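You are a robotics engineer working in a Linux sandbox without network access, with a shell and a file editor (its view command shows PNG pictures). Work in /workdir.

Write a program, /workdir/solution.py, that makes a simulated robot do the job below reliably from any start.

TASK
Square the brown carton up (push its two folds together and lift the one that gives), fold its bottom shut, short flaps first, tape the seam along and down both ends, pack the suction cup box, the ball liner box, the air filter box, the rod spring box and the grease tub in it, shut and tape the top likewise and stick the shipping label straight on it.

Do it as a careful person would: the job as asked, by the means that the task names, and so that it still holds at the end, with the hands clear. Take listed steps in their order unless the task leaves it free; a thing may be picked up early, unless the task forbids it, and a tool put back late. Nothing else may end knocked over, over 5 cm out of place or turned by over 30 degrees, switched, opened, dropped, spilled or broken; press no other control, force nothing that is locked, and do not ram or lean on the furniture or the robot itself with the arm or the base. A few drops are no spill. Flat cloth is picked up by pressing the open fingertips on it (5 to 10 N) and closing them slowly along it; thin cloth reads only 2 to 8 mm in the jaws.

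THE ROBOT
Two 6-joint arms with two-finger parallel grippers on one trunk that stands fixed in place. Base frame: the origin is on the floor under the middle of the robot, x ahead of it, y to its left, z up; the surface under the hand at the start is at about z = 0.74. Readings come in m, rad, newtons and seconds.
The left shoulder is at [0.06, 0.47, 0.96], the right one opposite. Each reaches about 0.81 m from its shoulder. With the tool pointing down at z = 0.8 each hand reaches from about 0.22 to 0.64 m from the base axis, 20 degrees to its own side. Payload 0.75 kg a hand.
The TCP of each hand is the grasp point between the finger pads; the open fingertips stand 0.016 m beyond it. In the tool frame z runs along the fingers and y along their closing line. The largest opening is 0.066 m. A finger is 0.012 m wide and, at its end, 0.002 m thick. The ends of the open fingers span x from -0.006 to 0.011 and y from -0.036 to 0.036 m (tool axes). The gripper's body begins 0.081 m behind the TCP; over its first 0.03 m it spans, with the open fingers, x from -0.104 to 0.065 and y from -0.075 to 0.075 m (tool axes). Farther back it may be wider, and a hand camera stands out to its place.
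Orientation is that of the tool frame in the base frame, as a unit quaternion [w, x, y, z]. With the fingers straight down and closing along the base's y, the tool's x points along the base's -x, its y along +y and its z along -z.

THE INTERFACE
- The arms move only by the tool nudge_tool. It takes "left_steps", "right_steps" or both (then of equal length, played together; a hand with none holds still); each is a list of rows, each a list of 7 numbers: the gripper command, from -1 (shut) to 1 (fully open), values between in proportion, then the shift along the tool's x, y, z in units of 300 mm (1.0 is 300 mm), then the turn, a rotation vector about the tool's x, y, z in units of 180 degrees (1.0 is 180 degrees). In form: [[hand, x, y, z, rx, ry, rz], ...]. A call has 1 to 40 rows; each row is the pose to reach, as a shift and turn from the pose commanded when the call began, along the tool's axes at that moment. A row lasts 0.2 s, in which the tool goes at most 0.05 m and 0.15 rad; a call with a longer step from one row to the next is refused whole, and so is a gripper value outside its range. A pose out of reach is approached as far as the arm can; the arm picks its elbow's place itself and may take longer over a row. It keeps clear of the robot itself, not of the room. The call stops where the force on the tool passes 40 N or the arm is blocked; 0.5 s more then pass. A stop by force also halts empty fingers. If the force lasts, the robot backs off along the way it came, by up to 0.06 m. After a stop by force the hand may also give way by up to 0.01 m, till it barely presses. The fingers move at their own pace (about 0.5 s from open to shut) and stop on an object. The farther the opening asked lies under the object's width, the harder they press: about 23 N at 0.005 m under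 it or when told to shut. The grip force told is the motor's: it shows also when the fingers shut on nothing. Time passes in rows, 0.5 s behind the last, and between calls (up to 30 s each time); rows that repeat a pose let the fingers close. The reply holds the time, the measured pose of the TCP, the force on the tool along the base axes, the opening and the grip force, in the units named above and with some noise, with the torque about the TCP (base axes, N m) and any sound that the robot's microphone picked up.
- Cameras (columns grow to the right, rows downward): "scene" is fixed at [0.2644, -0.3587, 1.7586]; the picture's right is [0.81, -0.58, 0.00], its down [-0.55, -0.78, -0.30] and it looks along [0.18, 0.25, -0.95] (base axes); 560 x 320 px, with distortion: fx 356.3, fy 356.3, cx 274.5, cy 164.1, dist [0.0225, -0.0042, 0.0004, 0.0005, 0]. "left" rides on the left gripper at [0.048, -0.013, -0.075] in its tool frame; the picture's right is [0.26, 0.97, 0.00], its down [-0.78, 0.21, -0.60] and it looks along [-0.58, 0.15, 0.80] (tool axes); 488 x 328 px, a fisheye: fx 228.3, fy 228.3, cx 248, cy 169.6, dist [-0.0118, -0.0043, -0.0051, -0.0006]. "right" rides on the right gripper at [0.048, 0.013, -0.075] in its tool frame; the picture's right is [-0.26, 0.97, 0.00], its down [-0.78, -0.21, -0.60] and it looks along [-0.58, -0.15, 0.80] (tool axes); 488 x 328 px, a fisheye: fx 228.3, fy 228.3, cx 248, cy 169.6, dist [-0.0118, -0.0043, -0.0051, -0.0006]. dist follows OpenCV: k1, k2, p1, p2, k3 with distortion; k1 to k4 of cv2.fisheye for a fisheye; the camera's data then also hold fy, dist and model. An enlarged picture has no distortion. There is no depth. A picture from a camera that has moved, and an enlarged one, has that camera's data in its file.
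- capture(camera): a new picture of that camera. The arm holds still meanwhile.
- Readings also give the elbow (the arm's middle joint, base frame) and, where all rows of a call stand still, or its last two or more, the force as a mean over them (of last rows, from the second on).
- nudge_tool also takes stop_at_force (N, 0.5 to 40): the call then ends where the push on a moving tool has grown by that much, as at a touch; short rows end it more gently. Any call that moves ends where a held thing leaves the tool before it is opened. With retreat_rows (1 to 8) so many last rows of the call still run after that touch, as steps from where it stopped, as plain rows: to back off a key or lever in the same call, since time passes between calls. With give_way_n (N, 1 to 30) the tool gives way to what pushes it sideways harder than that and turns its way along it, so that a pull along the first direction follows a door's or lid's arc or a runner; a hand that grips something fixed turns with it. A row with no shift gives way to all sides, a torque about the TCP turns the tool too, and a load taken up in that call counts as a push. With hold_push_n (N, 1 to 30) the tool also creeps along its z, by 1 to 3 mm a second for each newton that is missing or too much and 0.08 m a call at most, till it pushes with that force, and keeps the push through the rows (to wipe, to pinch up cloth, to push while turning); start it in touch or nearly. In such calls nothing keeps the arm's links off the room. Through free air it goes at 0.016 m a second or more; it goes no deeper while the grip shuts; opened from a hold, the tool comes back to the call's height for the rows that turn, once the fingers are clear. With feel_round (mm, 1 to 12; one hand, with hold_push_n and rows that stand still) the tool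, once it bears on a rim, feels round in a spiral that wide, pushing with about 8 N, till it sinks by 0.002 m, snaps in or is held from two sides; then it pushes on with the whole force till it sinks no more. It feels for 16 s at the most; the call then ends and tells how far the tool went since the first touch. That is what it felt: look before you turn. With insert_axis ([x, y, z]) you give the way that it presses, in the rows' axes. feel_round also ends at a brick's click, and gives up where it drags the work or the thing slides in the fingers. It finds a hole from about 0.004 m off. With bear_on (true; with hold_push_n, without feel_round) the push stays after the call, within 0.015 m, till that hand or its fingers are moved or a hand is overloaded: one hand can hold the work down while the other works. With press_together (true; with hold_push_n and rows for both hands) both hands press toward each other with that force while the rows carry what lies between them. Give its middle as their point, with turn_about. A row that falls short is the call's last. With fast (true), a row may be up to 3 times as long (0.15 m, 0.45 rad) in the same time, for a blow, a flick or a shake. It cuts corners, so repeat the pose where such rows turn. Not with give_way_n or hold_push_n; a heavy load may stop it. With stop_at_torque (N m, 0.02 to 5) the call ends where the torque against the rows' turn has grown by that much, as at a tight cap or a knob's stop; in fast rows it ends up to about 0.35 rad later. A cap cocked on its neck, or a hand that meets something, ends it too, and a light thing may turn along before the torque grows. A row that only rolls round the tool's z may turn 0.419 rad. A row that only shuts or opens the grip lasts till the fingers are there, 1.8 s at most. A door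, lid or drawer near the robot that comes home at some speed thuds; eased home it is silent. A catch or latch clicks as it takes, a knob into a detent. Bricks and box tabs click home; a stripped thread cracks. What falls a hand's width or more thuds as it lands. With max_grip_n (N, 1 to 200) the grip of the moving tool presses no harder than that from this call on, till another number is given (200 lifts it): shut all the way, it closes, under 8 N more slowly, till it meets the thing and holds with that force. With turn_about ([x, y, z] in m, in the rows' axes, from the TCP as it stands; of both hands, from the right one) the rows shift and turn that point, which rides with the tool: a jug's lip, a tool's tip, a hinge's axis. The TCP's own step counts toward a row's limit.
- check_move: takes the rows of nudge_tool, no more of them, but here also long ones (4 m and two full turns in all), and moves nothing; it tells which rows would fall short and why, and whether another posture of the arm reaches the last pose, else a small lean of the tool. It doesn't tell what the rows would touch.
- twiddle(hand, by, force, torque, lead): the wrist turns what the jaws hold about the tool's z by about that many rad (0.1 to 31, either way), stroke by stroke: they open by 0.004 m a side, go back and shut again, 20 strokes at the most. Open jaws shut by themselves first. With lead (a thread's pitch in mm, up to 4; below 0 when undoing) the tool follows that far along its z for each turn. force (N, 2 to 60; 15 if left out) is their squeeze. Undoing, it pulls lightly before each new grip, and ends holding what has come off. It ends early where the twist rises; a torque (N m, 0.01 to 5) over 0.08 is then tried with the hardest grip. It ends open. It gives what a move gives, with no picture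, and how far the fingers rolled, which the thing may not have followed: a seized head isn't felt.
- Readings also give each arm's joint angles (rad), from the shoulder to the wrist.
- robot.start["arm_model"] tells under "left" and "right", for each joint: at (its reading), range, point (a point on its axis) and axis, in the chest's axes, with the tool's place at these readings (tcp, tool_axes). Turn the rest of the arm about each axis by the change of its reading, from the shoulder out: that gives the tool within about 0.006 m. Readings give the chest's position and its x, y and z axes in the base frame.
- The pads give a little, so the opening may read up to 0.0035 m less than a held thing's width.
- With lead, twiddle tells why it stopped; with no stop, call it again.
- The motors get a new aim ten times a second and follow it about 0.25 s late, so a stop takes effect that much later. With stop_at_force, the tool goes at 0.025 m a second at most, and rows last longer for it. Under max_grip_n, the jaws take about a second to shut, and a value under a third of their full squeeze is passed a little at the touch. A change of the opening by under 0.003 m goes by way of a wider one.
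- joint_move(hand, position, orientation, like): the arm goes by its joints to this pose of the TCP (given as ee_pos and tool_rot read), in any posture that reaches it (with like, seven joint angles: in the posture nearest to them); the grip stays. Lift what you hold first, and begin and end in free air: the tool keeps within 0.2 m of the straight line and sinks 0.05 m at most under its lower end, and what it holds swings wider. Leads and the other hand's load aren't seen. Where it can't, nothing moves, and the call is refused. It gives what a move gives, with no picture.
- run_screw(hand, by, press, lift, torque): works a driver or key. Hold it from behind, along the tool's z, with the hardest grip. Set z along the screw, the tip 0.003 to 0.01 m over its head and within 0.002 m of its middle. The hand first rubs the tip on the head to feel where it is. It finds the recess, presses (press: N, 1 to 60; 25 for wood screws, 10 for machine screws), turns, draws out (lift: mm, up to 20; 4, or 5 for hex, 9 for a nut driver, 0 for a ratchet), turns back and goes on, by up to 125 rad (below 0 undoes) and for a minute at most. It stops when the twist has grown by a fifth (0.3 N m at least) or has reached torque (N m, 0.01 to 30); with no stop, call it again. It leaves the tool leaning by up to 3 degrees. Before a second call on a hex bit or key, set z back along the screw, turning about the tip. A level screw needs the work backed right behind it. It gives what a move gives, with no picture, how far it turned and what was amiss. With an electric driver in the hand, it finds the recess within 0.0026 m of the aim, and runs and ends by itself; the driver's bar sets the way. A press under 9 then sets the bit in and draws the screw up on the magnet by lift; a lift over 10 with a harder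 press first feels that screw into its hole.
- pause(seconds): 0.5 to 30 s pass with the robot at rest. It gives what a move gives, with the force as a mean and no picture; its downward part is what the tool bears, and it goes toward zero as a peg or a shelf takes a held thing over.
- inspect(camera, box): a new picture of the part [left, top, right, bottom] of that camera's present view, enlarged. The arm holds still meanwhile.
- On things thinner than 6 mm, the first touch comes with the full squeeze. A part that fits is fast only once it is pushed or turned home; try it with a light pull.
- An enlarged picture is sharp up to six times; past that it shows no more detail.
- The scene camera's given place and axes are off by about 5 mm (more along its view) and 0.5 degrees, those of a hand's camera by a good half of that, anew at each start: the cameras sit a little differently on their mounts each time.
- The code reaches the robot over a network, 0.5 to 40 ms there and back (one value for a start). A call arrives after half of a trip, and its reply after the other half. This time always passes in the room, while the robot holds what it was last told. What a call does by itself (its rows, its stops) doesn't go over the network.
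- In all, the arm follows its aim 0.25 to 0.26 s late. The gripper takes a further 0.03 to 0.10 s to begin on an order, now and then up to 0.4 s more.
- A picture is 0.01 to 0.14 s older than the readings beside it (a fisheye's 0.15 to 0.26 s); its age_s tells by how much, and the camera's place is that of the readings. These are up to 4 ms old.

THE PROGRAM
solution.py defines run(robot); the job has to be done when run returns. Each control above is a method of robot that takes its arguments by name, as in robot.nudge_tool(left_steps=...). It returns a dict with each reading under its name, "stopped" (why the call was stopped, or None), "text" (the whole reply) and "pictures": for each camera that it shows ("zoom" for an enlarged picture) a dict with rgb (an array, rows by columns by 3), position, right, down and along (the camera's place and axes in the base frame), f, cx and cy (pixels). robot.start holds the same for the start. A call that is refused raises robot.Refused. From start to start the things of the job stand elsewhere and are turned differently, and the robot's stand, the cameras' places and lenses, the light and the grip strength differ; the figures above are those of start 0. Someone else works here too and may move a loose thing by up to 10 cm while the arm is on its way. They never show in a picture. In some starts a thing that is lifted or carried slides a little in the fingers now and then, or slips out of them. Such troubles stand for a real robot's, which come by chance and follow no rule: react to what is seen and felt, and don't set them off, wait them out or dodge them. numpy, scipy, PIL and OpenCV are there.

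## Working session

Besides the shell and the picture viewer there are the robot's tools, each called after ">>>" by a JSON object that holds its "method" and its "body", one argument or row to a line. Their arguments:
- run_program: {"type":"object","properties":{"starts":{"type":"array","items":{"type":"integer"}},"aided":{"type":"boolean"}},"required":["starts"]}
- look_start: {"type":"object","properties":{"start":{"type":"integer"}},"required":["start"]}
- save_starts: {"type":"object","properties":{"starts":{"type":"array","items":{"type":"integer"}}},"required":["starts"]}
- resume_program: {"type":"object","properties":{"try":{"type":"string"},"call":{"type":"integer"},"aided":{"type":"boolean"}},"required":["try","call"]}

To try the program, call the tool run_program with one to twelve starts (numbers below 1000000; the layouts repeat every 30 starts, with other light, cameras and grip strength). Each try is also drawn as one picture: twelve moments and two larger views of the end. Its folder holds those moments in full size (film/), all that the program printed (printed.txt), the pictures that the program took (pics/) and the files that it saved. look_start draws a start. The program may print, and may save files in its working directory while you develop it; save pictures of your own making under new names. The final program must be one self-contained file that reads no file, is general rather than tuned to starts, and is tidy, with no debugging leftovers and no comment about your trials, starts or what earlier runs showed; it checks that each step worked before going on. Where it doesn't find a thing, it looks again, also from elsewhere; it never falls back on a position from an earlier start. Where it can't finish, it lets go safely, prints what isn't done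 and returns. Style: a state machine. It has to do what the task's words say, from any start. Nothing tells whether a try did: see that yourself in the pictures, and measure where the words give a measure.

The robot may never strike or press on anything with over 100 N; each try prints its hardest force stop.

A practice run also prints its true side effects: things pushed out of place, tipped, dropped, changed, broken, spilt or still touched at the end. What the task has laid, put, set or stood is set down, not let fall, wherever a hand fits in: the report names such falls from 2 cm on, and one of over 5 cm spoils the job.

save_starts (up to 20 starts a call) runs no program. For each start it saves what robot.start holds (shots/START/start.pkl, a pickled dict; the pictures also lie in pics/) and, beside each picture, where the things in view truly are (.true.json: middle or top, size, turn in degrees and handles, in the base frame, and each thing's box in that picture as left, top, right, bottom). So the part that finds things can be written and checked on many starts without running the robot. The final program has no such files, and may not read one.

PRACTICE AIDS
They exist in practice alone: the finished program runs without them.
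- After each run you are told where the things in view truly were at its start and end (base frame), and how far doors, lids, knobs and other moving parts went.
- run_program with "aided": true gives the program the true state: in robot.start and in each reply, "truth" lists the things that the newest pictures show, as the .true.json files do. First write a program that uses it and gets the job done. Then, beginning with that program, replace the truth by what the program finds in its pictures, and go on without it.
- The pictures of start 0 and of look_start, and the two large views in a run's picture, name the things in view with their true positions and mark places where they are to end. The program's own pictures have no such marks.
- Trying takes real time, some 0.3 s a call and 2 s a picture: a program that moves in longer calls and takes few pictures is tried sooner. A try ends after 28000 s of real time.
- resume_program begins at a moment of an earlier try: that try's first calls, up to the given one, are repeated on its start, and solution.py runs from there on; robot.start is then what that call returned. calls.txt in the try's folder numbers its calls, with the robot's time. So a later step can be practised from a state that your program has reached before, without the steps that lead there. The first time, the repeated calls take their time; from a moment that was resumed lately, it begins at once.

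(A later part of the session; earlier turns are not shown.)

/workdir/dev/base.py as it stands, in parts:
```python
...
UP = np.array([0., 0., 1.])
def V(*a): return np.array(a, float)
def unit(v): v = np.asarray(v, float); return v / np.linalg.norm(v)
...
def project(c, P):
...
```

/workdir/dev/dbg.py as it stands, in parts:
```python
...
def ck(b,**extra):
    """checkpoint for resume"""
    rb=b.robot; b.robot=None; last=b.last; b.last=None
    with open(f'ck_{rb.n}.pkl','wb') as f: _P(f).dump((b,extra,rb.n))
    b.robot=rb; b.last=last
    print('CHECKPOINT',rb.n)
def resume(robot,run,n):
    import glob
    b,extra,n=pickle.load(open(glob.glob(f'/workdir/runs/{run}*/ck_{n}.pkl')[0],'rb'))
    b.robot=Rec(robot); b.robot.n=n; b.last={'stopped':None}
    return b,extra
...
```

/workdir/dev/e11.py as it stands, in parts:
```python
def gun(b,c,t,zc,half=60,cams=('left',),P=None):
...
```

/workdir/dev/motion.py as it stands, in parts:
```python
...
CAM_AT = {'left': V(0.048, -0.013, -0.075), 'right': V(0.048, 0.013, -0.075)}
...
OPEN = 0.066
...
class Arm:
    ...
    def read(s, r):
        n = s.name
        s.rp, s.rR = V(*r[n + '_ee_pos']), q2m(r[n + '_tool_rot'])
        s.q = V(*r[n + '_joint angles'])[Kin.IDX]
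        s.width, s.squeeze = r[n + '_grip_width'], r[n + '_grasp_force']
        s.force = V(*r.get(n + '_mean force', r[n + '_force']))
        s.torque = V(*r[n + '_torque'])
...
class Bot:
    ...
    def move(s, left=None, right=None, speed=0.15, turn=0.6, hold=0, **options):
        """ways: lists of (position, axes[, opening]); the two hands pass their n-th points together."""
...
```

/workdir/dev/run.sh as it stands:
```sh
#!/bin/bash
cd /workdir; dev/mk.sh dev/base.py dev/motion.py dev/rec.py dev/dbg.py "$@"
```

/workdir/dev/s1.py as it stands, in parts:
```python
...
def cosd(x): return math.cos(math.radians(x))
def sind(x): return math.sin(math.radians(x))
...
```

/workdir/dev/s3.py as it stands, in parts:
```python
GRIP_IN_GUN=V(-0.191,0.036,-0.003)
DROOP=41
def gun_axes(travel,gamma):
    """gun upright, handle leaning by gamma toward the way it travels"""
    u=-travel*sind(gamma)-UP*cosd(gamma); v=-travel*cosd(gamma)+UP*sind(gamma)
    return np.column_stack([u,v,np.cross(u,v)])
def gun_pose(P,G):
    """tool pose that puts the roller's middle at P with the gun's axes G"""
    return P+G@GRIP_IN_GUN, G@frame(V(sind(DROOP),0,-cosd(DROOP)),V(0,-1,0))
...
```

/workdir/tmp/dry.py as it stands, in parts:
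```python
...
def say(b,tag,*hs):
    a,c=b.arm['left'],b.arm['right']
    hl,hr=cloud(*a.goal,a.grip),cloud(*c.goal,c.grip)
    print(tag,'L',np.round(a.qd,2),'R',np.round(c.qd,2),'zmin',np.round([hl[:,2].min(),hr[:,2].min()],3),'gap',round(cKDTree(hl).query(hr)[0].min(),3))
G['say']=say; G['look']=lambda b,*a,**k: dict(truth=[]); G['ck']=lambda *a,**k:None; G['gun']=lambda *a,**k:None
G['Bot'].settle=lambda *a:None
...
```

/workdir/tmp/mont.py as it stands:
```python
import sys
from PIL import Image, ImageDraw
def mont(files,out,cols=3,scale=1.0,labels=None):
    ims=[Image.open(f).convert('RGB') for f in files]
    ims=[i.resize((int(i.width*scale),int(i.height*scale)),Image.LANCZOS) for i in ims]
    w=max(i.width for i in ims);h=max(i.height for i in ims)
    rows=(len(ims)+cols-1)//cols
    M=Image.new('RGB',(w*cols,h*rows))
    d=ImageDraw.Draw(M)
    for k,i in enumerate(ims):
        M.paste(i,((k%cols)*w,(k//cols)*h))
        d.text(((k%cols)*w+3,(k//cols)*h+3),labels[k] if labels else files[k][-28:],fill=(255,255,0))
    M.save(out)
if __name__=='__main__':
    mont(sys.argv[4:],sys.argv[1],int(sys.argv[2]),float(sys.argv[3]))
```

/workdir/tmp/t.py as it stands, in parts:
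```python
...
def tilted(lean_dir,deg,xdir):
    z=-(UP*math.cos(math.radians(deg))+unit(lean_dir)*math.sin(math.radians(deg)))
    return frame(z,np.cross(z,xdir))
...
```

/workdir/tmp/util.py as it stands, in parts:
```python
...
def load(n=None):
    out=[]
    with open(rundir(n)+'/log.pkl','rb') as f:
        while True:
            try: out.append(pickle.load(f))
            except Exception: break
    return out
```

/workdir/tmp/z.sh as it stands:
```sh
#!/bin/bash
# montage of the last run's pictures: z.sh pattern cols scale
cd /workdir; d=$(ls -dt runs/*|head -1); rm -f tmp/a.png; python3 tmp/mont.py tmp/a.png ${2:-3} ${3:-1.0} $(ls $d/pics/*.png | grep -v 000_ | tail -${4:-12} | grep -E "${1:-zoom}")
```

>>> {"method": "resume_program", "body": {
  "try": "040_start9",
  "call": 117,
  "aided": true
}}

```text
start 9: the program ran to its end; ended at 200 s after 23 calls; force stops 0; side effects: kit carton back bottom is still touched; kit gun is still touched; picture: runs/042_start9/film.png
truly, at the start (base frame, m): suction cup box middle [0.324, 0.103, 0.76], turned -176.0 degrees; brown carton inside top [0.365, -0.095, 0.823], turned -90.0 degrees; ball liner box middle [0.295, 0.19, 0.755], turned -90.0 degrees; air filter box middle [0.44, 0.096, 0.76], turned 127.0 degrees; rod spring box middle [0.471, 0.218, 0.754], turned 67.0 degrees; grease tub middle [0.386, 0.185, 0.759], turned -86.0 degrees; shipping label middle [0.59, 0.14, 0.815], turned -90.0 degrees; brown carton front bottom flap middle [0.319, -0.095, 0.742], turned to 0.0 degrees (shut 90.0, open 0.0); brown carton left bottom flap middle [0.323, -0.06, 0.748], turned to 0.0 degrees (shut 90.0, open 0.0); brown carton back bottom flap middle [0.319, -0.255, 0.751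], turned to 0.0 degrees (shut 90.0, open 0.0); brown carton left wall middle [0.41, -0.06, 0.748], turned to 2.0 degrees (shut 90.0, open 0.0); brown carton back wall middle [0.41, -0.255, 0.751], turned to 178.0 degrees (shut 90.0, open 0.0); brown carton left top flap middle [0.497, -0.06, 0.748], turned to 0.0 degrees (shut 90.0, open 0.0); brown carton front top flap middle [0.501, -0.095, 0.742], turned to 0.0 degrees (shut 90.0, open 0.0); brown carton back top flap middle [0.501, -0.255, 0.751], turned to 0.0 degrees (shut 90.0, open 0.0); folded teal t-shirt middle [0.386, 0.41, 0.791], turned -90.0 degrees
truly, at the end (base frame, m): brown carton middle [0.354, -0.174, 0.871], turned -40.0 degrees; suction cup box middle [0.324, 0.103, 0.76], turned -176.0 degrees; brown carton inside top [0.406, -0.111, 0.916], turned -40.0 degrees; ball liner box middle [0.295, 0.19, 0.755], turned -90.0 degrees; air filter box middle [0.44, 0.096, 0.76], turned 127.0 degrees; rod spring box middle [0.471, 0.218, 0.754], turned 67.0 degrees; grease tub middle [0.386, 0.185, 0.759], turned -86.0 degrees; shipping label middle [0.59, 0.14, 0.815], turned -90.0 degrees; brown carton back bottom flap middle [0.428, -0.076, 0.922], turned to 90.2 degrees (shut 90.0, open 0.0); brown carton back wall middle [0.454, -0.045, 0.871], turned to 88.1 degrees (shut 90.0, open 0.0); red tape gun middle [0.273, 0.001, 1.07], turned -39.0 degrees; brown carton left bottom flap middle [0.346, -0.06, 0.918], turned to 90.0 degrees (shut 90.0, open 0.0); brown carton front bottom flap middle [0.38, -0.143, 0.922], turned to 90.3 degrees (shut 90.0, open 0.0); brown carton right bottom flap middle [0.461, -0.159, 0.918], turned to 90.0 degrees (shut 90.0, open 0.0); brown carton left wall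 middle [0.314, -0.035, 0.871], turned to 91.9 degrees (shut 90.0, open 0.0); brown carton back top flap middle [0.454, -0.045, 0.78], turned to 0.1 degrees (shut 90.0, open 0.0)
truly, parts that move: brown carton front bottom flap turns from 90 (shut) to 0 (open) degrees: 0 at the start, 0 to 90.3 on the way, 90.3 at the end; brown carton left bottom flap turns from 90 (shut) to 0 (open) degrees: 0 at the start, 0 to 90 on the way, 90 at the end; brown carton back bottom flap turns from 90 (shut) to 0 (open) degrees: 0 at the start, 0 to 90.3 on the way, 90.2 at the end; brown carton left wall turns from 90 (shut) to 0 (open) degrees: 2 at the start, 2 to 92 on the way, 91.9 at the end; brown carton back wall turns from 90 (shut) to 0 (open) degrees: 178 at the start, 88 to 178 on the way, 88.1 at the end; brown carton left top flap turns from 90 (shut) to 0 (open) degrees: 0 at the start, 0 to 0 on the way, -0 at the end; brown carton front top flap turns from 90 (shut) to 0 (open) degrees: 0 at the start, 0 to 0 on the way, 0 at the end; brown carton back top flap turns from 90 (shut) to 0 (open) degrees: 0 at the start, 0 to 0.1 on the way, 0.1 at the end
#118 wall r p [ 0.511 -0.198  1.075] err [ 4.7 -7.5 -2.9] [-0.3  0.1 -0.9] F [ 9.  3. -3.] w 0.0217 
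   carton [0.406, -0.111, 0.916] -40.0 [] roller [-128.   -3.  -43.] gun in tool [ 0.039 -0.017  0.031] -38.0 90 [0.868, 1.189] T [-0.13 -0.04  0.04]
#120 up r p [ 0.51  -0.197  1.11 ] err [ 4.3 -6.3 -5.8] [-0.8 -0.  -0.8] F [ 2. -1. -8.] w 0.0217 
   carton [0.406, -0.111, 0.916] -40.0 [] roller [-128.   -4.   -8.] gun in tool [ 0.039 -0.016  0.03 ] -41.0 90 [0.903, 1.224] T [ 0.03 -0.22  0.02]
#122 edge r p [ 0.502 -0.192  1.123] err [ 6.3 -9.5 -0. ] [-0.4 -0.6 -1.1] F [ 8.  1. -2.] w 0.0217 
   carton [0.406, -0.111, 0.916] -40.0 [] roller [-122.   -3.    4.] gun in tool [ 0.039 -0.017  0.031] -36.0 91 [0.914, 1.238] T [-0.19 -0.16  0.13]
#124 top r p [ 0.437 -0.134  1.13 ] err [ 1.9 -2.7  7.1] [ 0.9 -0.6 -0.6] F [6. 3. 3.] w 0.0217 
   carton [0.406, -0.111, 0.916] -40.0 [] roller [-43.   3.  11.] gun in tool [ 0.039 -0.018  0.03 ] -36.0 91 [0.921, 1.248] T [-0.08  0.2   0.03]
CHECKPOINT 126
   carton [0.406, -0.111, 0.916] -40.0 [] roller [-43.   3.  11.] gun in tool [ 0.04  -0.018  0.03 ] -36.0 91 [0.921, 1.248] T [-0.06  0.13  0.03]
#132 hold l p [ 0.432 -0.049  0.942] err [ 3.7 -4.  26. ] [-2.7 -1.   0.6] F [ 1. -1. 12.] w 0.0 
#132 hold r p [ 0.436 -0.134  1.13 ] err [ 1.1 -2.6  7.3] [ 1.  -0.7 -0.7] F [3. 2. 1.] w 0.0217 
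   carton [0.406, -0.111, 0.916] -40.0 [] roller [-42.   3.  12.] gun in tool [ 0.04  -0.017  0.03 ] -36.0 91 [0.921, 1.248] T [ 0.05  0.02 -0.02]
CHECKPOINT 134
#135 top2 r p [ 0.335 -0.049  1.12 ] err [ 1.8 -3.   6.2] [ 1.1 -0.6 -0.2] F [-2. -6. -1.] w 0.0217 
   carton [0.406, -0.111, 0.916] -40.0 [] roller [38.  3. 10.] gun in tool [ 0.041 -0.019  0.03 ] -38.0 91 [0.919, 1.249] T [-0.06  0.04  0.06]
#138 top3 r p [0.238 0.036 1.092] err [ 2.7 -0.8  4.8] [0.8 0.  0.1] F [-0. -8. -2.] w 0.0217 
   carton [0.406, -0.111, 0.916] -40.0 [] roller [112.   3.   8.] gun in tool [ 0.041 -0.019  0.03 ] -39.0 91 [0.918, 1.221] T [-0.04  0.01  0.07]
CHECKPOINT 140
```

```bash
cd /workdir; tmp/z.sh "zoom|left|right" 4 0.75 12
```

```text
(no output)
```

View /workdir/tmp/a.png

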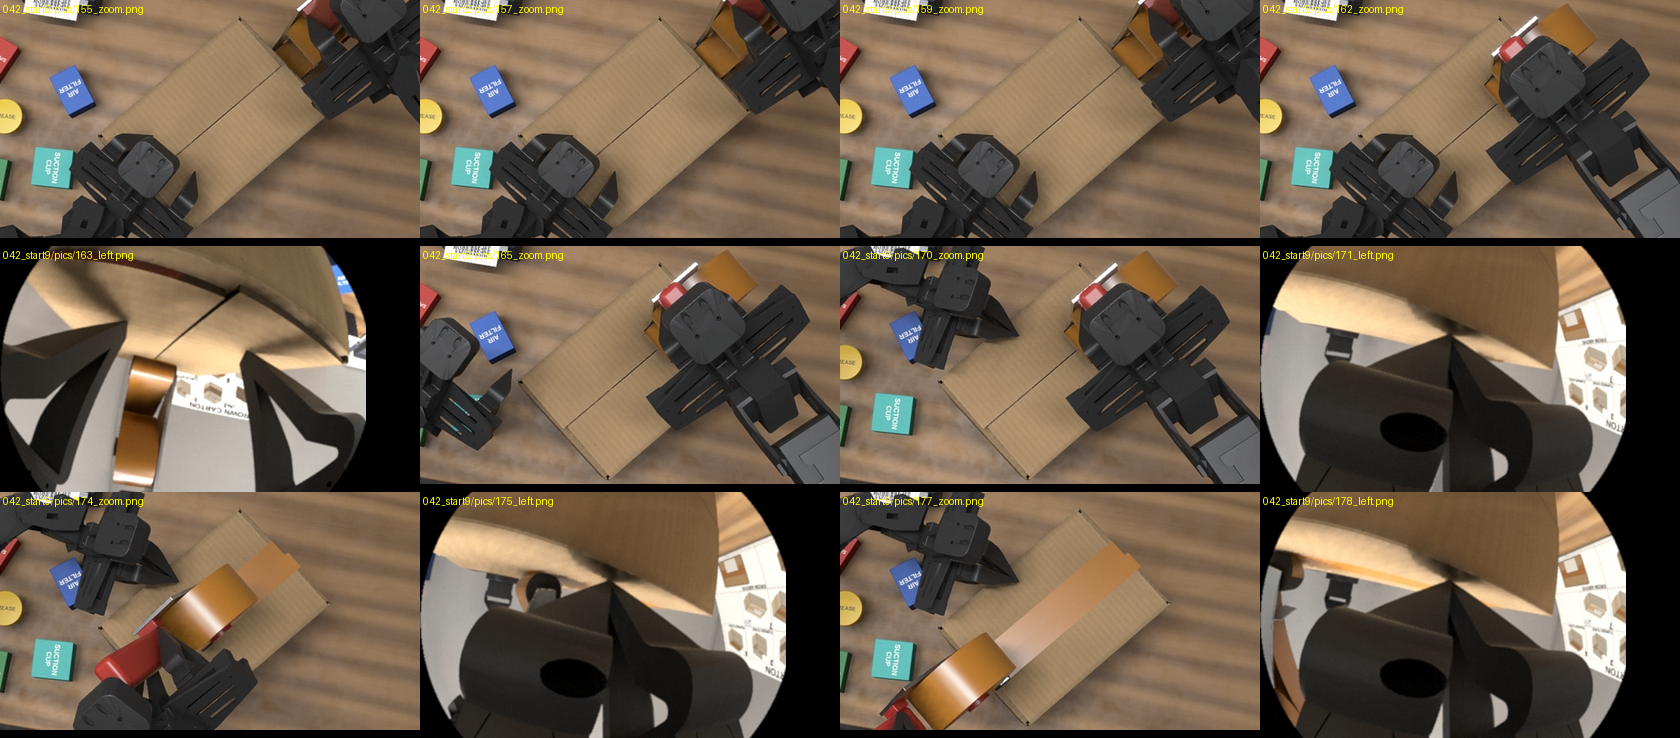

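```bash
cd /workdir
sed -n '/^def gun/,/^def run/p' dev/e11.py | head -n -1 > dev/e12.py
cat >> dev/e12.py <<'E'
def run(robot):
    b,x=resume(robot,'042',140)
    c,t=x['c'],x['t']; zc=0.924; m=np.cross(t,UP)
    def roller(al,z,g): return gun_pose(c+t*al+UP*(zc+z),gun_axes(t,g))
    E,r=0.1185,0.0123
    def go(tag,keys,speed=0.03,**k):
        b.move(right=[roller(*x) for x in keys],speed=speed,turn=0.3,hold=1); say(b,tag,'right'); print(b.last['text'][-200:] if 'sound' in b.last['text'] else '',end=''); gun(b,c,t,zc,P=c+t*0.1+UP*0.9,**k)
    go('edge',[(E+(r-0.008)*sind(a),(r-0.008)*cosd(a),50) for a in (0,30,60,90)]+[(E+r-0.008,-0.01,52)],cams=())
    go('down',[(E+r-0.008,-0.055,52)],cams=())
    ck(b,c=c,t=t)
    for g in (42,34,26): go(f'cut{g}',[(E+r-0.008,-0.055,g)],cams=())
    go('off',[(E+r+0.012,-0.06,30)],cams=())
    go('off2',[(E+r+0.04,-0.05,35)],cams=())
E
dev/run.sh dev/s1.py dev/s2.py dev/s3.py dev/e12.py; python tmp/dry.py 2>&1 | grep -v '^\[' | tail -22
```

```text
built
edge L [ 0.73  0.76  1.16  1.06  0.92 -1.57] R [ 1.61  0.44  1.35 -1.2   1.28  0.65] zmin [0.901 1.021] gap 0.149
down L [ 0.73  0.76  1.16  1.06  0.92 -1.57] R [ 1.61  0.48  1.44 -1.24  1.23  0.78] zmin [0.901 0.976] gap 0.137
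cut42 L [ 0.73  0.76  1.16  1.06  0.92 -1.57] R [ 1.54  0.35  1.52 -1.14  1.11  0.8 ] zmin [0.901 1.009] gap 0.121
cut34 L [ 0.73  0.76  1.16  1.06  0.92 -1.57] R [ 1.47  0.26  1.58 -1.05  0.99  0.79] zmin [0.901 1.032] gap 0.11
cut26 L [ 0.73  0.76  1.16  1.06  0.92 -1.57] R [ 1.39  0.17  1.64 -0.94  0.87  0.77] zmin [0.901 1.041] gap 0.102
off L [ 0.73  0.76  1.16  1.06  0.92 -1.57] R [ 1.47  0.25  1.57 -1.01  0.97  0.81] zmin [0.901 1.032] gap 0.115
off2 L [ 0.73  0.76  1.16  1.06  0.92 -1.57] R [ 1.57  0.36  1.42 -1.04  1.11  0.78] zmin [0.901 1.035] gap 0.147
```

View /workdir/runs/042_start9/pics/177_zoom.png

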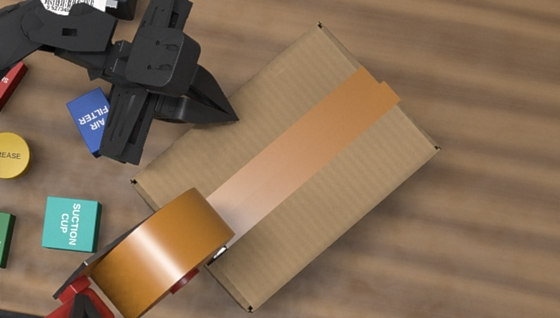

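>>> {"method": "resume_program", "body": {
  "try": "042_start9",
  "call": 140,
  "aided": true
}}

```text
start 9: the program ran to its end; ended at 214 s after 14 calls; force stops 0; side effects: kit carton back bottom is still touched; kit gun is still touched; picture: runs/043_start9/film.png
truly, at the start (base frame, m): suction cup box middle [0.324, 0.103, 0.76], turned -176.0 degrees; brown carton inside top [0.365, -0.095, 0.823], turned -90.0 degrees; ball liner box middle [0.295, 0.19, 0.755], turned -90.0 degrees; air filter box middle [0.44, 0.096, 0.76], turned 127.0 degrees; rod spring box middle [0.471, 0.218, 0.754], turned 67.0 degrees; grease tub middle [0.386, 0.185, 0.759], turned -86.0 degrees; shipping label middle [0.59, 0.14, 0.815], turned -90.0 degrees; brown carton front bottom flap middle [0.319, -0.095, 0.742], turned to 0.0 degrees (shut 90.0, open 0.0); brown carton left bottom flap middle [0.323, -0.06, 0.748], turned to 0.0 degrees (shut 90.0, open 0.0); brown carton back bottom flap middle [0.319, -0.255, 0.751], turned to 0.0 degrees (shut 90.0, open 0.0); brown carton left wall middle [0.41, -0.06, 0.748], turned to 2.0 degrees (shut 90.0, open 0.0); brown carton back wall middle [0.41, -0.255, 0.751], turned to 178.0 degrees (shut 90.0, open 0.0); brown carton left top flap middle [0.497, -0.06, 0.748], turned to 0.0 degrees (shut 90.0, open 0.0); brown carton front top flap middle [0.501, -0.095, 0.742], turned to 0.0 degrees (shut 90.0, open 0.0); brown carton back top flap middle [0.501, -0.255, 0.751], turned to 0.0 degrees (shut 90.0, open 0.0); folded teal t-shirt middle [0.386, 0.41, 0.791], turned -90.0 degrees
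truly, at the end (base frame, m): brown carton middle [0.353, -0.175, 0.871], turned -40.0 degrees; suction cup box middle [0.324, 0.103, 0.76], turned -176.0 degrees; brown carton inside top [0.405, -0.112, 0.916], turned -40.0 degrees; ball liner box middle [0.295, 0.19, 0.755], turned -90.0 degrees; air filter box middle [0.44, 0.096, 0.76], turned 127.0 degrees; rod spring box middle [0.471, 0.218, 0.754], turned 67.0 degrees; grease tub middle [0.386, 0.185, 0.759], turned -86.0 degrees; shipping label middle [0.59, 0.14, 0.815], turned -90.0 degrees; brown carton back bottom flap middle [0.427, -0.077, 0.922], turned to 90.3 degrees (shut 90.0, open 0.0); brown carton back wall middle [0.454, -0.046, 0.871], turned to 88.1 degrees (shut 90.0, open 0.0); red tape gun middle [0.259, 0.014, 1.057], turned -48.0 degrees; brown carton left bottom flap middle [0.346, -0.06, 0.918], turned to 90.0 degrees (shut 90.0, open 0.0); brown carton front bottom flap middle [0.379, -0.144, 0.922], turned to 90.3 degrees (shut 90.0, open 0.0); brown carton right bottom flap middle [0.461, -0.16, 0.918], turned to 90.0 degrees (shut 90.0, open 0.0); brown carton left wall middle [0.314, -0.035, 0.871], turned to 91.9 degrees (shut 90.0, open 0.0); brown carton back top flap middle [0.454, -0.045, 0.78], turned to -0.6 degrees (shut 90.0, open 0.0)
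truly, parts that move: brown carton front bottom flap turns from 90 (shut) to 0 (open) degrees: 0 at the start, 0 to 90.3 on the way, 90.3 at the end; brown carton left bottom flap turns from 90 (shut) to 0 (open) degrees: 0 at the start, 0 to 90 on the way, 90 at the end; brown carton back bottom flap turns from 90 (shut) to 0 (open) degrees: 0 at the start, 0 to 90.3 on the way, 90.3 at the end; brown carton left wall turns from 90 (shut) to 0 (open) degrees: 2 at the start, 2 to 92 on the way, 91.9 at the end; brown carton back wall turns from 90 (shut) to 0 (open) degrees: 178 at the start, 88 to 178 on the way, 88.1 at the end; brown carton left top flap turns from 90 (shut) to 0 (open) degrees: 0 at the start, 0 to 0 on the way, -0 at the end; brown carton front top flap turns from 90 (shut) to 0 (open) degrees: 0 at the start, 0 to 0 on the way, 0 at the end; brown carton back top flap turns from 90 (shut) to 0 (open) degrees: 0 at the start, -0.6 to 0.1 on the way, -0.6 at the end
#141 edge r p [0.216 0.054 1.074] err [ 0.1  0.9 14. ] [ 1.1 -1.1  0.8] F [0. 2. 6.] w 0.0219 
   carton [0.406, -0.111, 0.916] -40.0 [] roller [123.   7.   4.] gun in tool [ 0.041 -0.02   0.029] -39.0 91 [0.918, 1.2] T [-0.48 -0.43  0.01]
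#143 down r p [0.213 0.058 1.038] err [-2.3  4.9 23.2] [ 0.4 -2.9  2. ] F [-0.  3.  9.] w 0.0265 
   carton [0.406, -0.111, 0.916] -40.0 [] roller [123.  12. -27.] gun in tool [ 0.037 -0.03   0.025] -42.0 80 [0.917, 1.155] T [-1.01 -1.21  0.18]
CHECKPOINT 144
#145 cut42 r p [0.234 0.039 1.062] err [-2.9  4.3 27. ] [ 1.  -3.4  2.4] F [-2.  6. 10.] w 0.0272 
   carton [0.406, -0.111, 0.916] -40.0 [] roller [122.  14. -24.] gun in tool [ 0.036 -0.031  0.024] -42.0 79 [0.916, 1.188] T [-1.07 -1.19 -0.07]
#147 cut34 r p [0.252 0.024 1.079] err [-3.2  3.9 32. ] [ 1.7 -3.5  2.3] F [-2.  5. 12.] w 0.0278 
   carton [0.406, -0.111, 0.916] -40.0 [] roller [123.  15. -21.] gun in tool [ 0.035 -0.031  0.023] -43.0 79 [0.915, 1.211] T [-0.96 -1.08 -0.13]
#149 cut26 r p [0.27  0.007 1.094] err [-4.   4.1 37.9] [ 2.2 -4.1  2.8] F [-2.  6. 14.] w 0.0281 
   carton [0.406, -0.111, 0.916] -40.0 [] roller [123.  17. -15.] gun in tool [ 0.035 -0.032  0.023] -43.0 79 [0.915, 1.229] T [-0.92 -1.06 -0.01]
#151 off r p [0.259 0.024 1.077] err [10.1 -0.3 29.1] [ 0.5 -4.5  1.7] F [ 2. -3. 12.] w 0.03 
   carton [0.405, -0.112, 0.916] -40.0 [] roller [125.  19. -27.] gun in tool [ 0.034 -0.033  0.021] -46.0 75 [0.914, 1.208] T [-1.28 -1.47  0.28]
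#153 off2 r p [0.224 0.051 1.069] err [ 7.8 -1.6 18.3] [ 0.7 -2.1  0.6] F [ 2. -6.  5.] w 0.0301 
   carton [0.405, -0.112, 0.916] -40.0 [] roller [160.  11. -30.] gun in tool [ 0.034 -0.034  0.021] -48.0 73 [0.914, 1.199] T [-0.7  -0.79  0.09]
```

```bash
cd /workdir; tmp/z.sh "zoom|left|right" 4 0.75 7
```

```text
(no output)
```

View /workdir/tmp/a.png

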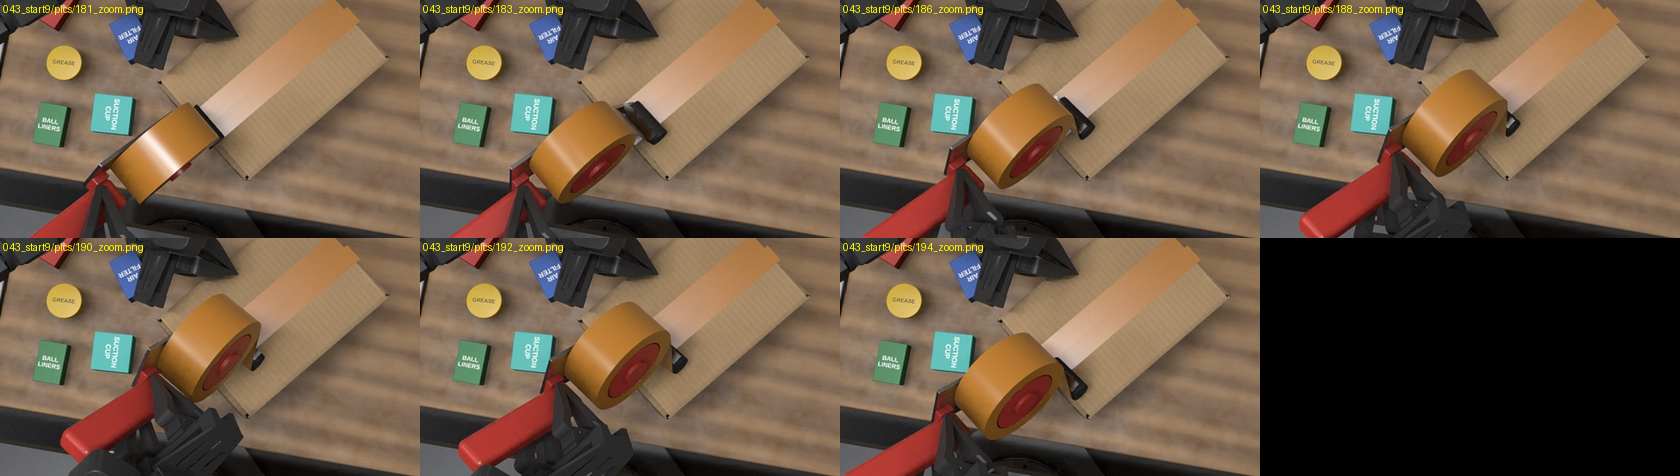

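```bash
cd /workdir; python - <<'E'
s=open('dev/e12.py').read()
i=s.index("    go('edge'")
s=s[:i]+'''    go('out',[(E+0.008,r-0.003,48),(E+0.035,r-0.003,50)],cams=())
    go('edge',[(E+0.037,-0.005,52),(E+0.033,-0.025,54)],cams=())
    go('down',[(E+0.022,-0.042,54),(E+r-0.004,-0.055,54)],cams=())
    go('press',[(E+r-0.010,-0.06,54)],cams=())
    ck(b,c=c,t=t)
    for g in (42,34,26): go(f'cut{g}',[(E+r-0.008,-0.06,g)],cams=())
    go('off',[(E+r+0.012,-0.065,30)],cams=())
    go('off2',[(E+r+0.04,-0.05,35)],cams=())
'''
s=s.replace("P=c+t*0.1+UP*0.9,**k","P=c+t*0.1+UP*0.9,half=45,**k")
open('dev/e12.py','w').write(s)
E
dev/run.sh dev/s1.py dev/s2.py dev/s3.py dev/e12.py; python tmp/dry.py 2>&1 | grep -v '^\[' | tail -9 | cut -c1-130
```

```text
built
out L [ 0.73  0.76  1.16  1.06  0.92 -1.57] R [ 1.65  0.48  1.19 -1.15  1.34  0.57] zmin [0.901 1.047] gap 0.179
edge L [ 0.73  0.76  1.16  1.06  0.92 -1.57] R [ 1.67  0.55  1.25 -1.21  1.34  0.65] zmin [0.901 0.999] gap 0.17
down L [ 0.73  0.76  1.16  1.06  0.92 -1.57] R [ 1.63  0.52  1.4  -1.25  1.26  0.76] zmin [0.901 0.969] gap 0.144
press L [ 0.73  0.76  1.16  1.06  0.92 -1.57] R [ 1.62  0.51  1.43 -1.26  1.25  0.78] zmin [0.901 0.964] gap 0.138
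cut42 L [ 0.73  0.76  1.16  1.06  0.92 -1.57] R [ 1.54  0.36  1.53 -1.15  1.1   0.81] zmin [0.901 1.004] gap 0.12
cut34 L [ 0.73  0.76  1.16  1.06  0.92 -1.57] R [ 1.47  0.26  1.59 -1.06  0.99  0.81] zmin [0.901 1.027] gap 0.108
cut26 L [ 0.73  0.76  1.16  1.06  0.92 -1.57] R [ 1.39  0.18  1.65 -0.95  0.87  0.78] zmin [0.901 1.036] gap 0.099
off L [ 0.73  0.76  1.16  1.06  0.92 -1.57] R [ 1.47  0.26  1.58 -1.02  0.96  0.83] zmin [0.901 1.027] gap 0.113
off2 L [ 0.73  0.76  1.16  1.06  0.92 -1.57] R [ 1.57  0.36  1.42 -1.04  1.11  0.78] zmin [0.901 1.035] gap 0.147
```

>>> {"method": "resume_program", "body": {
  "try": "042_start9",
  "call": 140,
  "aided": true
}}

```text
start 9: the program ran to its end; ended at 218 s after 18 calls; force stops 0; side effects: kit carton back bottom is still touched; kit gun is still touched; picture: runs/044_start9/film.png
truly, at the start (base frame, m): suction cup box middle [0.324, 0.103, 0.76], turned -176.0 degrees; brown carton inside top [0.365, -0.095, 0.823], turned -90.0 degrees; ball liner box middle [0.295, 0.19, 0.755], turned -90.0 degrees; air filter box middle [0.44, 0.096, 0.76], turned 127.0 degrees; rod spring box middle [0.471, 0.218, 0.754], turned 67.0 degrees; grease tub middle [0.386, 0.185, 0.759], turned -86.0 degrees; shipping label middle [0.59, 0.14, 0.815], turned -90.0 degrees; brown carton front bottom flap middle [0.319, -0.095, 0.742], turned to 0.0 degrees (shut 90.0, open 0.0); brown carton left bottom flap middle [0.323, -0.06, 0.748], turned to 0.0 degrees (shut 90.0, open 0.0); brown carton back bottom flap middle [0.319, -0.255, 0.751], turned to 0.0 degrees (shut 90.0, open 0.0); brown carton left wall middle [0.41, -0.06, 0.748], turned to 2.0 degrees (shut 90.0, open 0.0); brown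 carton back wall middle [0.41, -0.255, 0.751], turned to 178.0 degrees (shut 90.0, open 0.0); brown carton left top flap middle [0.497, -0.06, 0.748], turned to 0.0 degrees (shut 90.0, open 0.0); brown carton front top flap middle [0.501, -0.095, 0.742], turned to 0.0 degrees (shut 90.0, open 0.0); brown carton back top flap middle [0.501, -0.255, 0.751], turned to 0.0 degrees (shut 90.0, open 0.0); folded teal t-shirt middle [0.386, 0.41, 0.791], turned -90.0 degrees
truly, at the end (base frame, m): brown carton middle [0.354, -0.174, 0.871], turned -40.0 degrees; suction cup box middle [0.324, 0.103, 0.76], turned -176.0 degrees; brown carton inside top [0.406, -0.112, 0.916], turned -40.0 degrees; ball liner box middle [0.295, 0.19, 0.755], turned -90.0 degrees; air filter box middle [0.44, 0.096, 0.76], turned 127.0 degrees; rod spring box middle [0.471, 0.218, 0.754], turned 67.0 degrees; grease tub middle [0.386, 0.185, 0.759], turned -86.0 degrees; shipping label middle [0.59, 0.14, 0.815], turned -90.0 degrees; brown carton back bottom flap middle [0.428, -0.076, 0.922], turned to 90.2 degrees (shut 90.0, open 0.0); brown carton back wall middle [0.454, -0.045, 0.871], turned to 88.1 degrees (shut 90.0, open 0.0); red tape gun middle [0.246, 0.018, 1.017], turned -41.0 degrees; brown carton left bottom flap middle [0.347, -0.06, 0.918], turned to 89.9 degrees (shut 90.0, open 0.0); brown carton front bottom flap middle [0.38, -0.143, 0.922], turned to 90.1 degrees (shut 90.0, open 0.0); brown carton right bottom flap middle [0.462, -0.16, 0.918], turned to 89.9 degrees (shut 90.0, open 0.0); brown carton left wall middle [0.314, -0.035, 0.871], turned to 91.9 degrees (shut 90.0, open 0.0); brown carton back top flap middle [0.454, -0.045, 0.78], turned to 0.1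 degrees (shut 90.0, open 0.0)
truly, parts that move: brown carton front bottom flap turns from 90 (shut) to 0 (open) degrees: 0 at the start, 0 to 90.3 on the way, 90.1 at the end; brown carton left bottom flap turns from 90 (shut) to 0 (open) degrees: 0 at the start, 0 to 90 on the way, 89.9 at the end; brown carton back bottom flap turns from 90 (shut) to 0 (open) degrees: 0 at the start, 0 to 90.2 on the way, 90.2 at the end; brown carton left wall turns from 90 (shut) to 0 (open) degrees: 2 at the start, 2 to 91.9 on the way, 91.9 at the end; brown carton back wall turns from 90 (shut) to 0 (open) degrees: 178 at the start, 88.1 to 178 on the way, 88.1 at the end; brown carton left top flap turns from 90 (shut) to 0 (open) degrees: 0 at the start, 0 to 0 on the way, 0 at the end; brown carton front top flap turns from 90 (shut) to 0 (open) degrees: 0 at the start, 0 to 0 on the way, 0 at the end; brown carton back top flap turns from 90 (shut) to 0 (open) degrees: 0 at the start, 0 to 0.1 on the way, 0.1 at the end
#141 out r p [0.195 0.068 1.084] err [-0.7 -0.8  0.5] [ 1.3  1.2 -0.1] F [ 1. -8. -6.] w 0.0217 
   carton [0.406, -0.111, 0.916] -40.0 [] roller [158.  -1.   6.] gun in tool [ 0.042 -0.019  0.03 ] -40.0 90 [0.915, 1.213] T [0.26 0.36 0.03]
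#143 edge r p [0.19  0.074 1.042] err [ 0.3 -0.2  1.3] [ 1.4  1.2 -0.1] F [ 0. -0. -2.] w 0.0217 
   carton [0.406, -0.111, 0.916] -40.0 [] roller [156.   1. -28.] gun in tool [ 0.042 -0.019  0.03 ] -40.0 90 [0.881, 1.169] T [ 0.18  0.3  -0.05]
#145 down r p [0.203 0.061 1.006] err [-5.5  2.2 -4.2] [0.8 1.3 0.3] F [-3. 10. -6.] w 0.0217 
   carton [0.406, -0.111, 0.916] -40.0 [] roller [136.  -2. -63.] gun in tool [ 0.042 -0.019  0.03 ] -40.0 90 [0.846, 1.133] T [ 0.18  0.38 -0.06]
#147 press r p [0.203 0.058 1.002] err [-10.2   3.   -3.8] [1.2 1.4 0.6] F [-3. 10. -5.] w 0.0218 
   carton [0.406, -0.111, 0.916] -40.0 [] roller [135.  -3. -68.] gun in tool [ 0.041 -0.018  0.03 ] -39.0 90 [0.84, 1.129] T [ 0.25  0.48 -0.09]
CHECKPOINT 148
#149 cut42 r p [0.228 0.039 1.028] err [-8.4  4.  -1.9] [1.  0.7 0.6] F [-2.  9. -5.] w 0.0218 
   carton [0.406, -0.111, 0.916] -40.0 [] roller [135.  -1. -64.] gun in tool [ 0.042 -0.018  0.031] -39.0 90 [0.843, 1.159] T [0.21 0.19 0.04]
#151 cut34 r p [0.241 0.027 1.044] err [-13.6   6.8   1. ] [1.4 1.  1.4] F [-3.  9. -4.] w 0.0218 
   carton [0.406, -0.111, 0.916] -40.0 [] roller [143.  -0. -61.] gun in tool [ 0.041 -0.018  0.03 ] -38.0 91 [0.846, 1.174] T [ 0.24  0.23 -0.02]
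#153 cut26 r p [0.256 0.013 1.057] err [-18.3  10.1   5.3] [2.1 0.8 2.1] F [-4.  9.  0.] w 0.0219 
   carton [0.406, -0.112, 0.916] -40.0 [] roller [150.   1. -56.] gun in tool [ 0.044 -0.017  0.029] -35.0 91 [0.85, 1.183] T [ 0.29  0.38 -0.12]
#155 off r p [0.246 0.024 1.044] err [-3.5 -0.1  1.9] [1.4 1.1 0.2] F [-1. -6. -4.] w 0.022 
   carton [0.406, -0.112, 0.916] -40.0 [] roller [151.  -1. -65.] gun in tool [ 0.043 -0.018  0.029] -39.0 90 [0.842, 1.172] T [0.23 0.31 0.07]
#157 off2 r p [0.217 0.051 1.05 ] err [ 1.2 -1.8 -1.1] [ 0.6  0.9 -0.3] F [ 0. -8. -5.] w 0.022 
   carton [0.406, -0.112, 0.916] -40.0 [] roller [172.  -2. -53.] gun in tool [ 0.043 -0.018  0.029] -41.0 90 [0.854, 1.18] T [0.2  0.27 0.03]
```

```bash
cd /workdir; tmp/z.sh "zoom|left|right" 3 0.9 9
```

```text
(no output)
```

View /workdir/tmp/a.png

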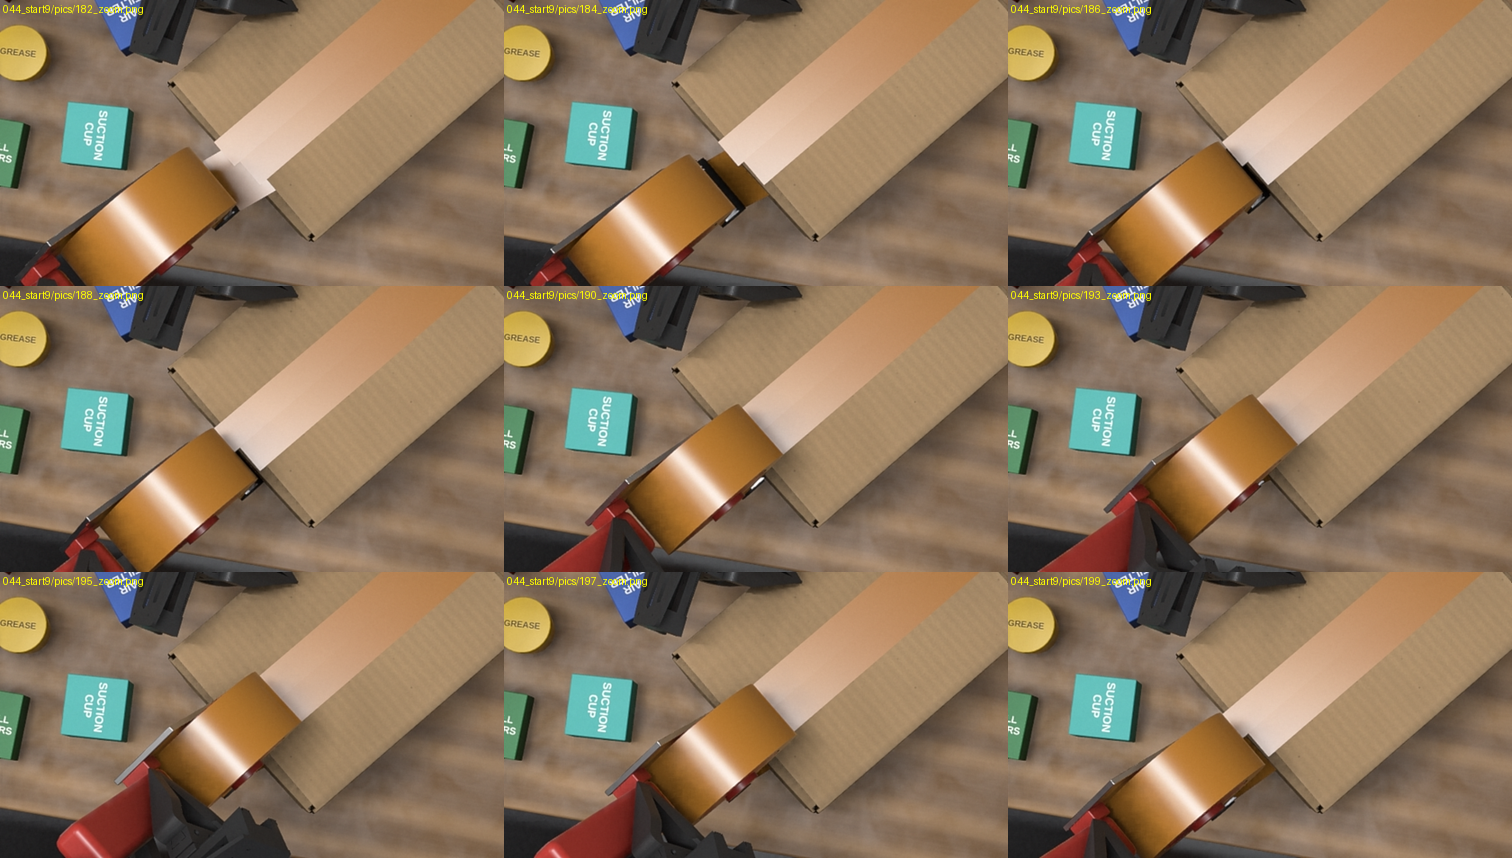

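```bash
cd /workdir; cat tmp/util.py dev/rec.py; python - <<'E'
import sys; sys.path.insert(0,'tmp')
from util import load
L=load('044_start9')
for k in L:
    r=k[-1] if isinstance(k,(tuple,list)) else k
    if isinstance(r,dict) and 'text' in r and 'force' in r['text']:
        print(set(r)-{'text'} if k is L[0] else '', [l for l in r['text'].split('\n') if not l.startswith(('left','right','chest','clock'))][:4])
E
tail -5 runs/044_start9/calls.txt
```

```text
import sys,pickle,glob,os
sys.path.insert(0,'/workdir/dev'); sys.path.insert(0,'/workdir/tmp')
def rundir(n=None):
    if n is None: return sorted(glob.glob('/workdir/runs/*'),key=lambda d:(int(os.path.basename(d).split('_')[0]),d))[-1]
    return glob.glob(f'/workdir/runs/{int(n):03d}_*')[0] if str(n).isdigit() else n
def load(n=None):
    out=[]
    with open(rundir(n)+'/log.pkl','rb') as f:
        while True:
            try: out.append(pickle.load(f))
            except Exception: break
    return out
import pickle
class Rec:
    """development only: logs every call and reply"""
    def __init__(s, robot):
        s._r = robot; s.start = robot.start; s.Refused = robot.Refused; s.n = 0
        s.f = open('log.pkl', 'wb'); pickle.dump(('start', {}, robot.start), s.f); s.f.flush()
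    def __getattr__(s, name):
        def call(**k):
            s.n += 1
            r = getattr(s._r, name)(**k)
            pickle.dump((name, k, r), s.f); s.f.flush()
            return r
        return call
154 213.9 s inspect
155 215.9 s nudge_tool
156 215.9 s inspect
157 218.2 s nudge_tool
158 218.2 s inspectTraceback (most recent call last):
  File "<stdin>", line 3, in <module>
  File "/workdir/tmp/util.py", line 8, in load
    with open(rundir(n)+'/log.pkl','rb') as f:
         ~~~~^^^^^^^^^^^^^^^^^^^^^^^^^^^
FileNotFoundError: [Errno 2] No such file or directory: '044_start9/log.pkl'
```

```bash
cd /workdir; python - <<'E'
import sys; sys.path.insert(0,'tmp')
from util import load
L=load(44)
print(L[1][2].keys())
for n,k,r in L[1:]:
    if n=='nudge_tool': print([l[:150] for l in r['text'].split('\n') if not l.startswith(('left','right','chest','clock'))][:4])
E
python - <<'E'
s=open('/workdir/dev/e12.py').read()
i=s.index("def run")
s=s[:i]+'''def view(b,h,eye,target,up=UP):
    """tool pose that puts the hand's camera at eye, looking at target"""
    sg=1 if h=='left' else -1
    C=np.column_stack([V(0.26*sg,0.97,0),V(-0.78,0.21*sg,-0.60),V(-0.58,0.15*sg,0.80)]); U,_,Wt=np.linalg.svd(C); C=U@Wt
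    z=unit(target-eye); x=unit(np.cross(z,up)); R=np.column_stack([x,np.cross(z,x),z])@C.T
    return eye-R@CAM_AT[h],R
def zoom(b,h,P,half=50):
    c=b.robot.capture(camera=h)['pictures'][h]; u,v=project(c,P)
    return b.robot.inspect(camera=h,box=[int(max(0,u-half*1.5)),int(max(0,v-half)),int(min(488,u+half*1.5)),int(min(328,v+half))])
def run(robot):
    b,x=resume(robot,'044',148)
    c,t=x['c'],x['t']; zc=0.924; m=np.cross(t,UP)
    def roller(al,z,g): return gun_pose(c+t*al+UP*(zc+z),gun_axes(t,g))
    E,r=0.1185,0.0123
    P=c+t*E+UP*(zc-0.03)
    def go(tag,keys,speed=0.03,**k):
        b.move(right=[roller(*x) for x in keys],speed=speed,turn=0.3,hold=1); say(b,tag,'right'); gun(b,c,t,zc,P=c+t*0.1+UP*0.9,half=45,cams=()); zoom(b,'left',P,45)
    p,R=b.arm['left'].goal
    Rv=tilted(m*cosd(20)+t*sind(20),50,m)
    b.move(left=[(p+UP*0.04,R),(p+UP*0.04+m*0.06,R)]); b.move(left=[(c+t*0.15+m*0.17+UP*0.93,Rv,OPEN),(c+t*0.135+m*0.105+UP*0.875,Rv)]); say(b,'eye'); zoom(b,'left',P,45)
    for g in (42,34,26): go(f'cut{g}',[(E+r-0.004,-0.06,g)])
    go('off',[(E+r+0.012,-0.065,30)])
    go('off2',[(E+r+0.04,-0.05,35)])
'''
open('/workdir/dev/e12.py','w').write(s)
E
dev/run.sh dev/s1.py dev/s2.py dev/s3.py dev/e12.py; sed -i "s/G\['gun'\]=lambda/G['zoom']=G['gun']=lambda/" tmp/dry.py; python tmp/dry.py 2>&1 | grep -v '^\[' | tail -9 | cut -c1-130
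```

```text
dict_keys(['stopped', 'text', 'clock', 'left_ee_pos', 'left_tool_rot', 'left_force', 'left_torque', 'left_grip_width', 'left_grasp_force', 'left_joint angles', 'left_elbow', 'right_ee_pos', 'right_tool_rot', 'right_force', 'right_torque', 'right_grip_width', 'right_grasp_force', 'right_joint angles', 'right_elbow', "right joints allow a turn about the tool's z of", 'chest position', 'chest axes', 'truth', 'pictures'])
[]
[]
[]
[]
[]
[]
[]
[]
[]
built
eye L [ 0.64  0.56  1.64  1.09  0.98 -2.47] R [ 1.62  0.51  1.43 -1.26  1.25  0.78] zmin [0.846 0.964] gap 0.082
cut42 L [ 0.64  0.56  1.64  1.09  0.98 -2.47] R [ 1.55  0.37  1.51 -1.15  1.11  0.81] zmin [0.846 1.004] gap 0.079
cut34 L [ 0.64  0.56  1.64  1.09  0.98 -2.47] R [ 1.48  0.27  1.58 -1.06  1.    0.81] zmin [0.846 1.027] gap 0.08
cut26 L [ 0.64  0.56  1.64  1.09  0.98 -2.47] R [ 1.4   0.18  1.64 -0.95  0.87  0.79] zmin [0.846 1.036] gap 0.08
off L [ 0.64  0.56  1.64  1.09  0.98 -2.47] R [ 1.47  0.26  1.58 -1.02  0.96  0.83] zmin [0.846 1.027] gap 0.08
off2 L [ 0.64  0.56  1.64  1.09  0.98 -2.47] R [ 1.57  0.36  1.42 -1.04  1.11  0.78] zmin [0.846 1.035] gap 0.092
```

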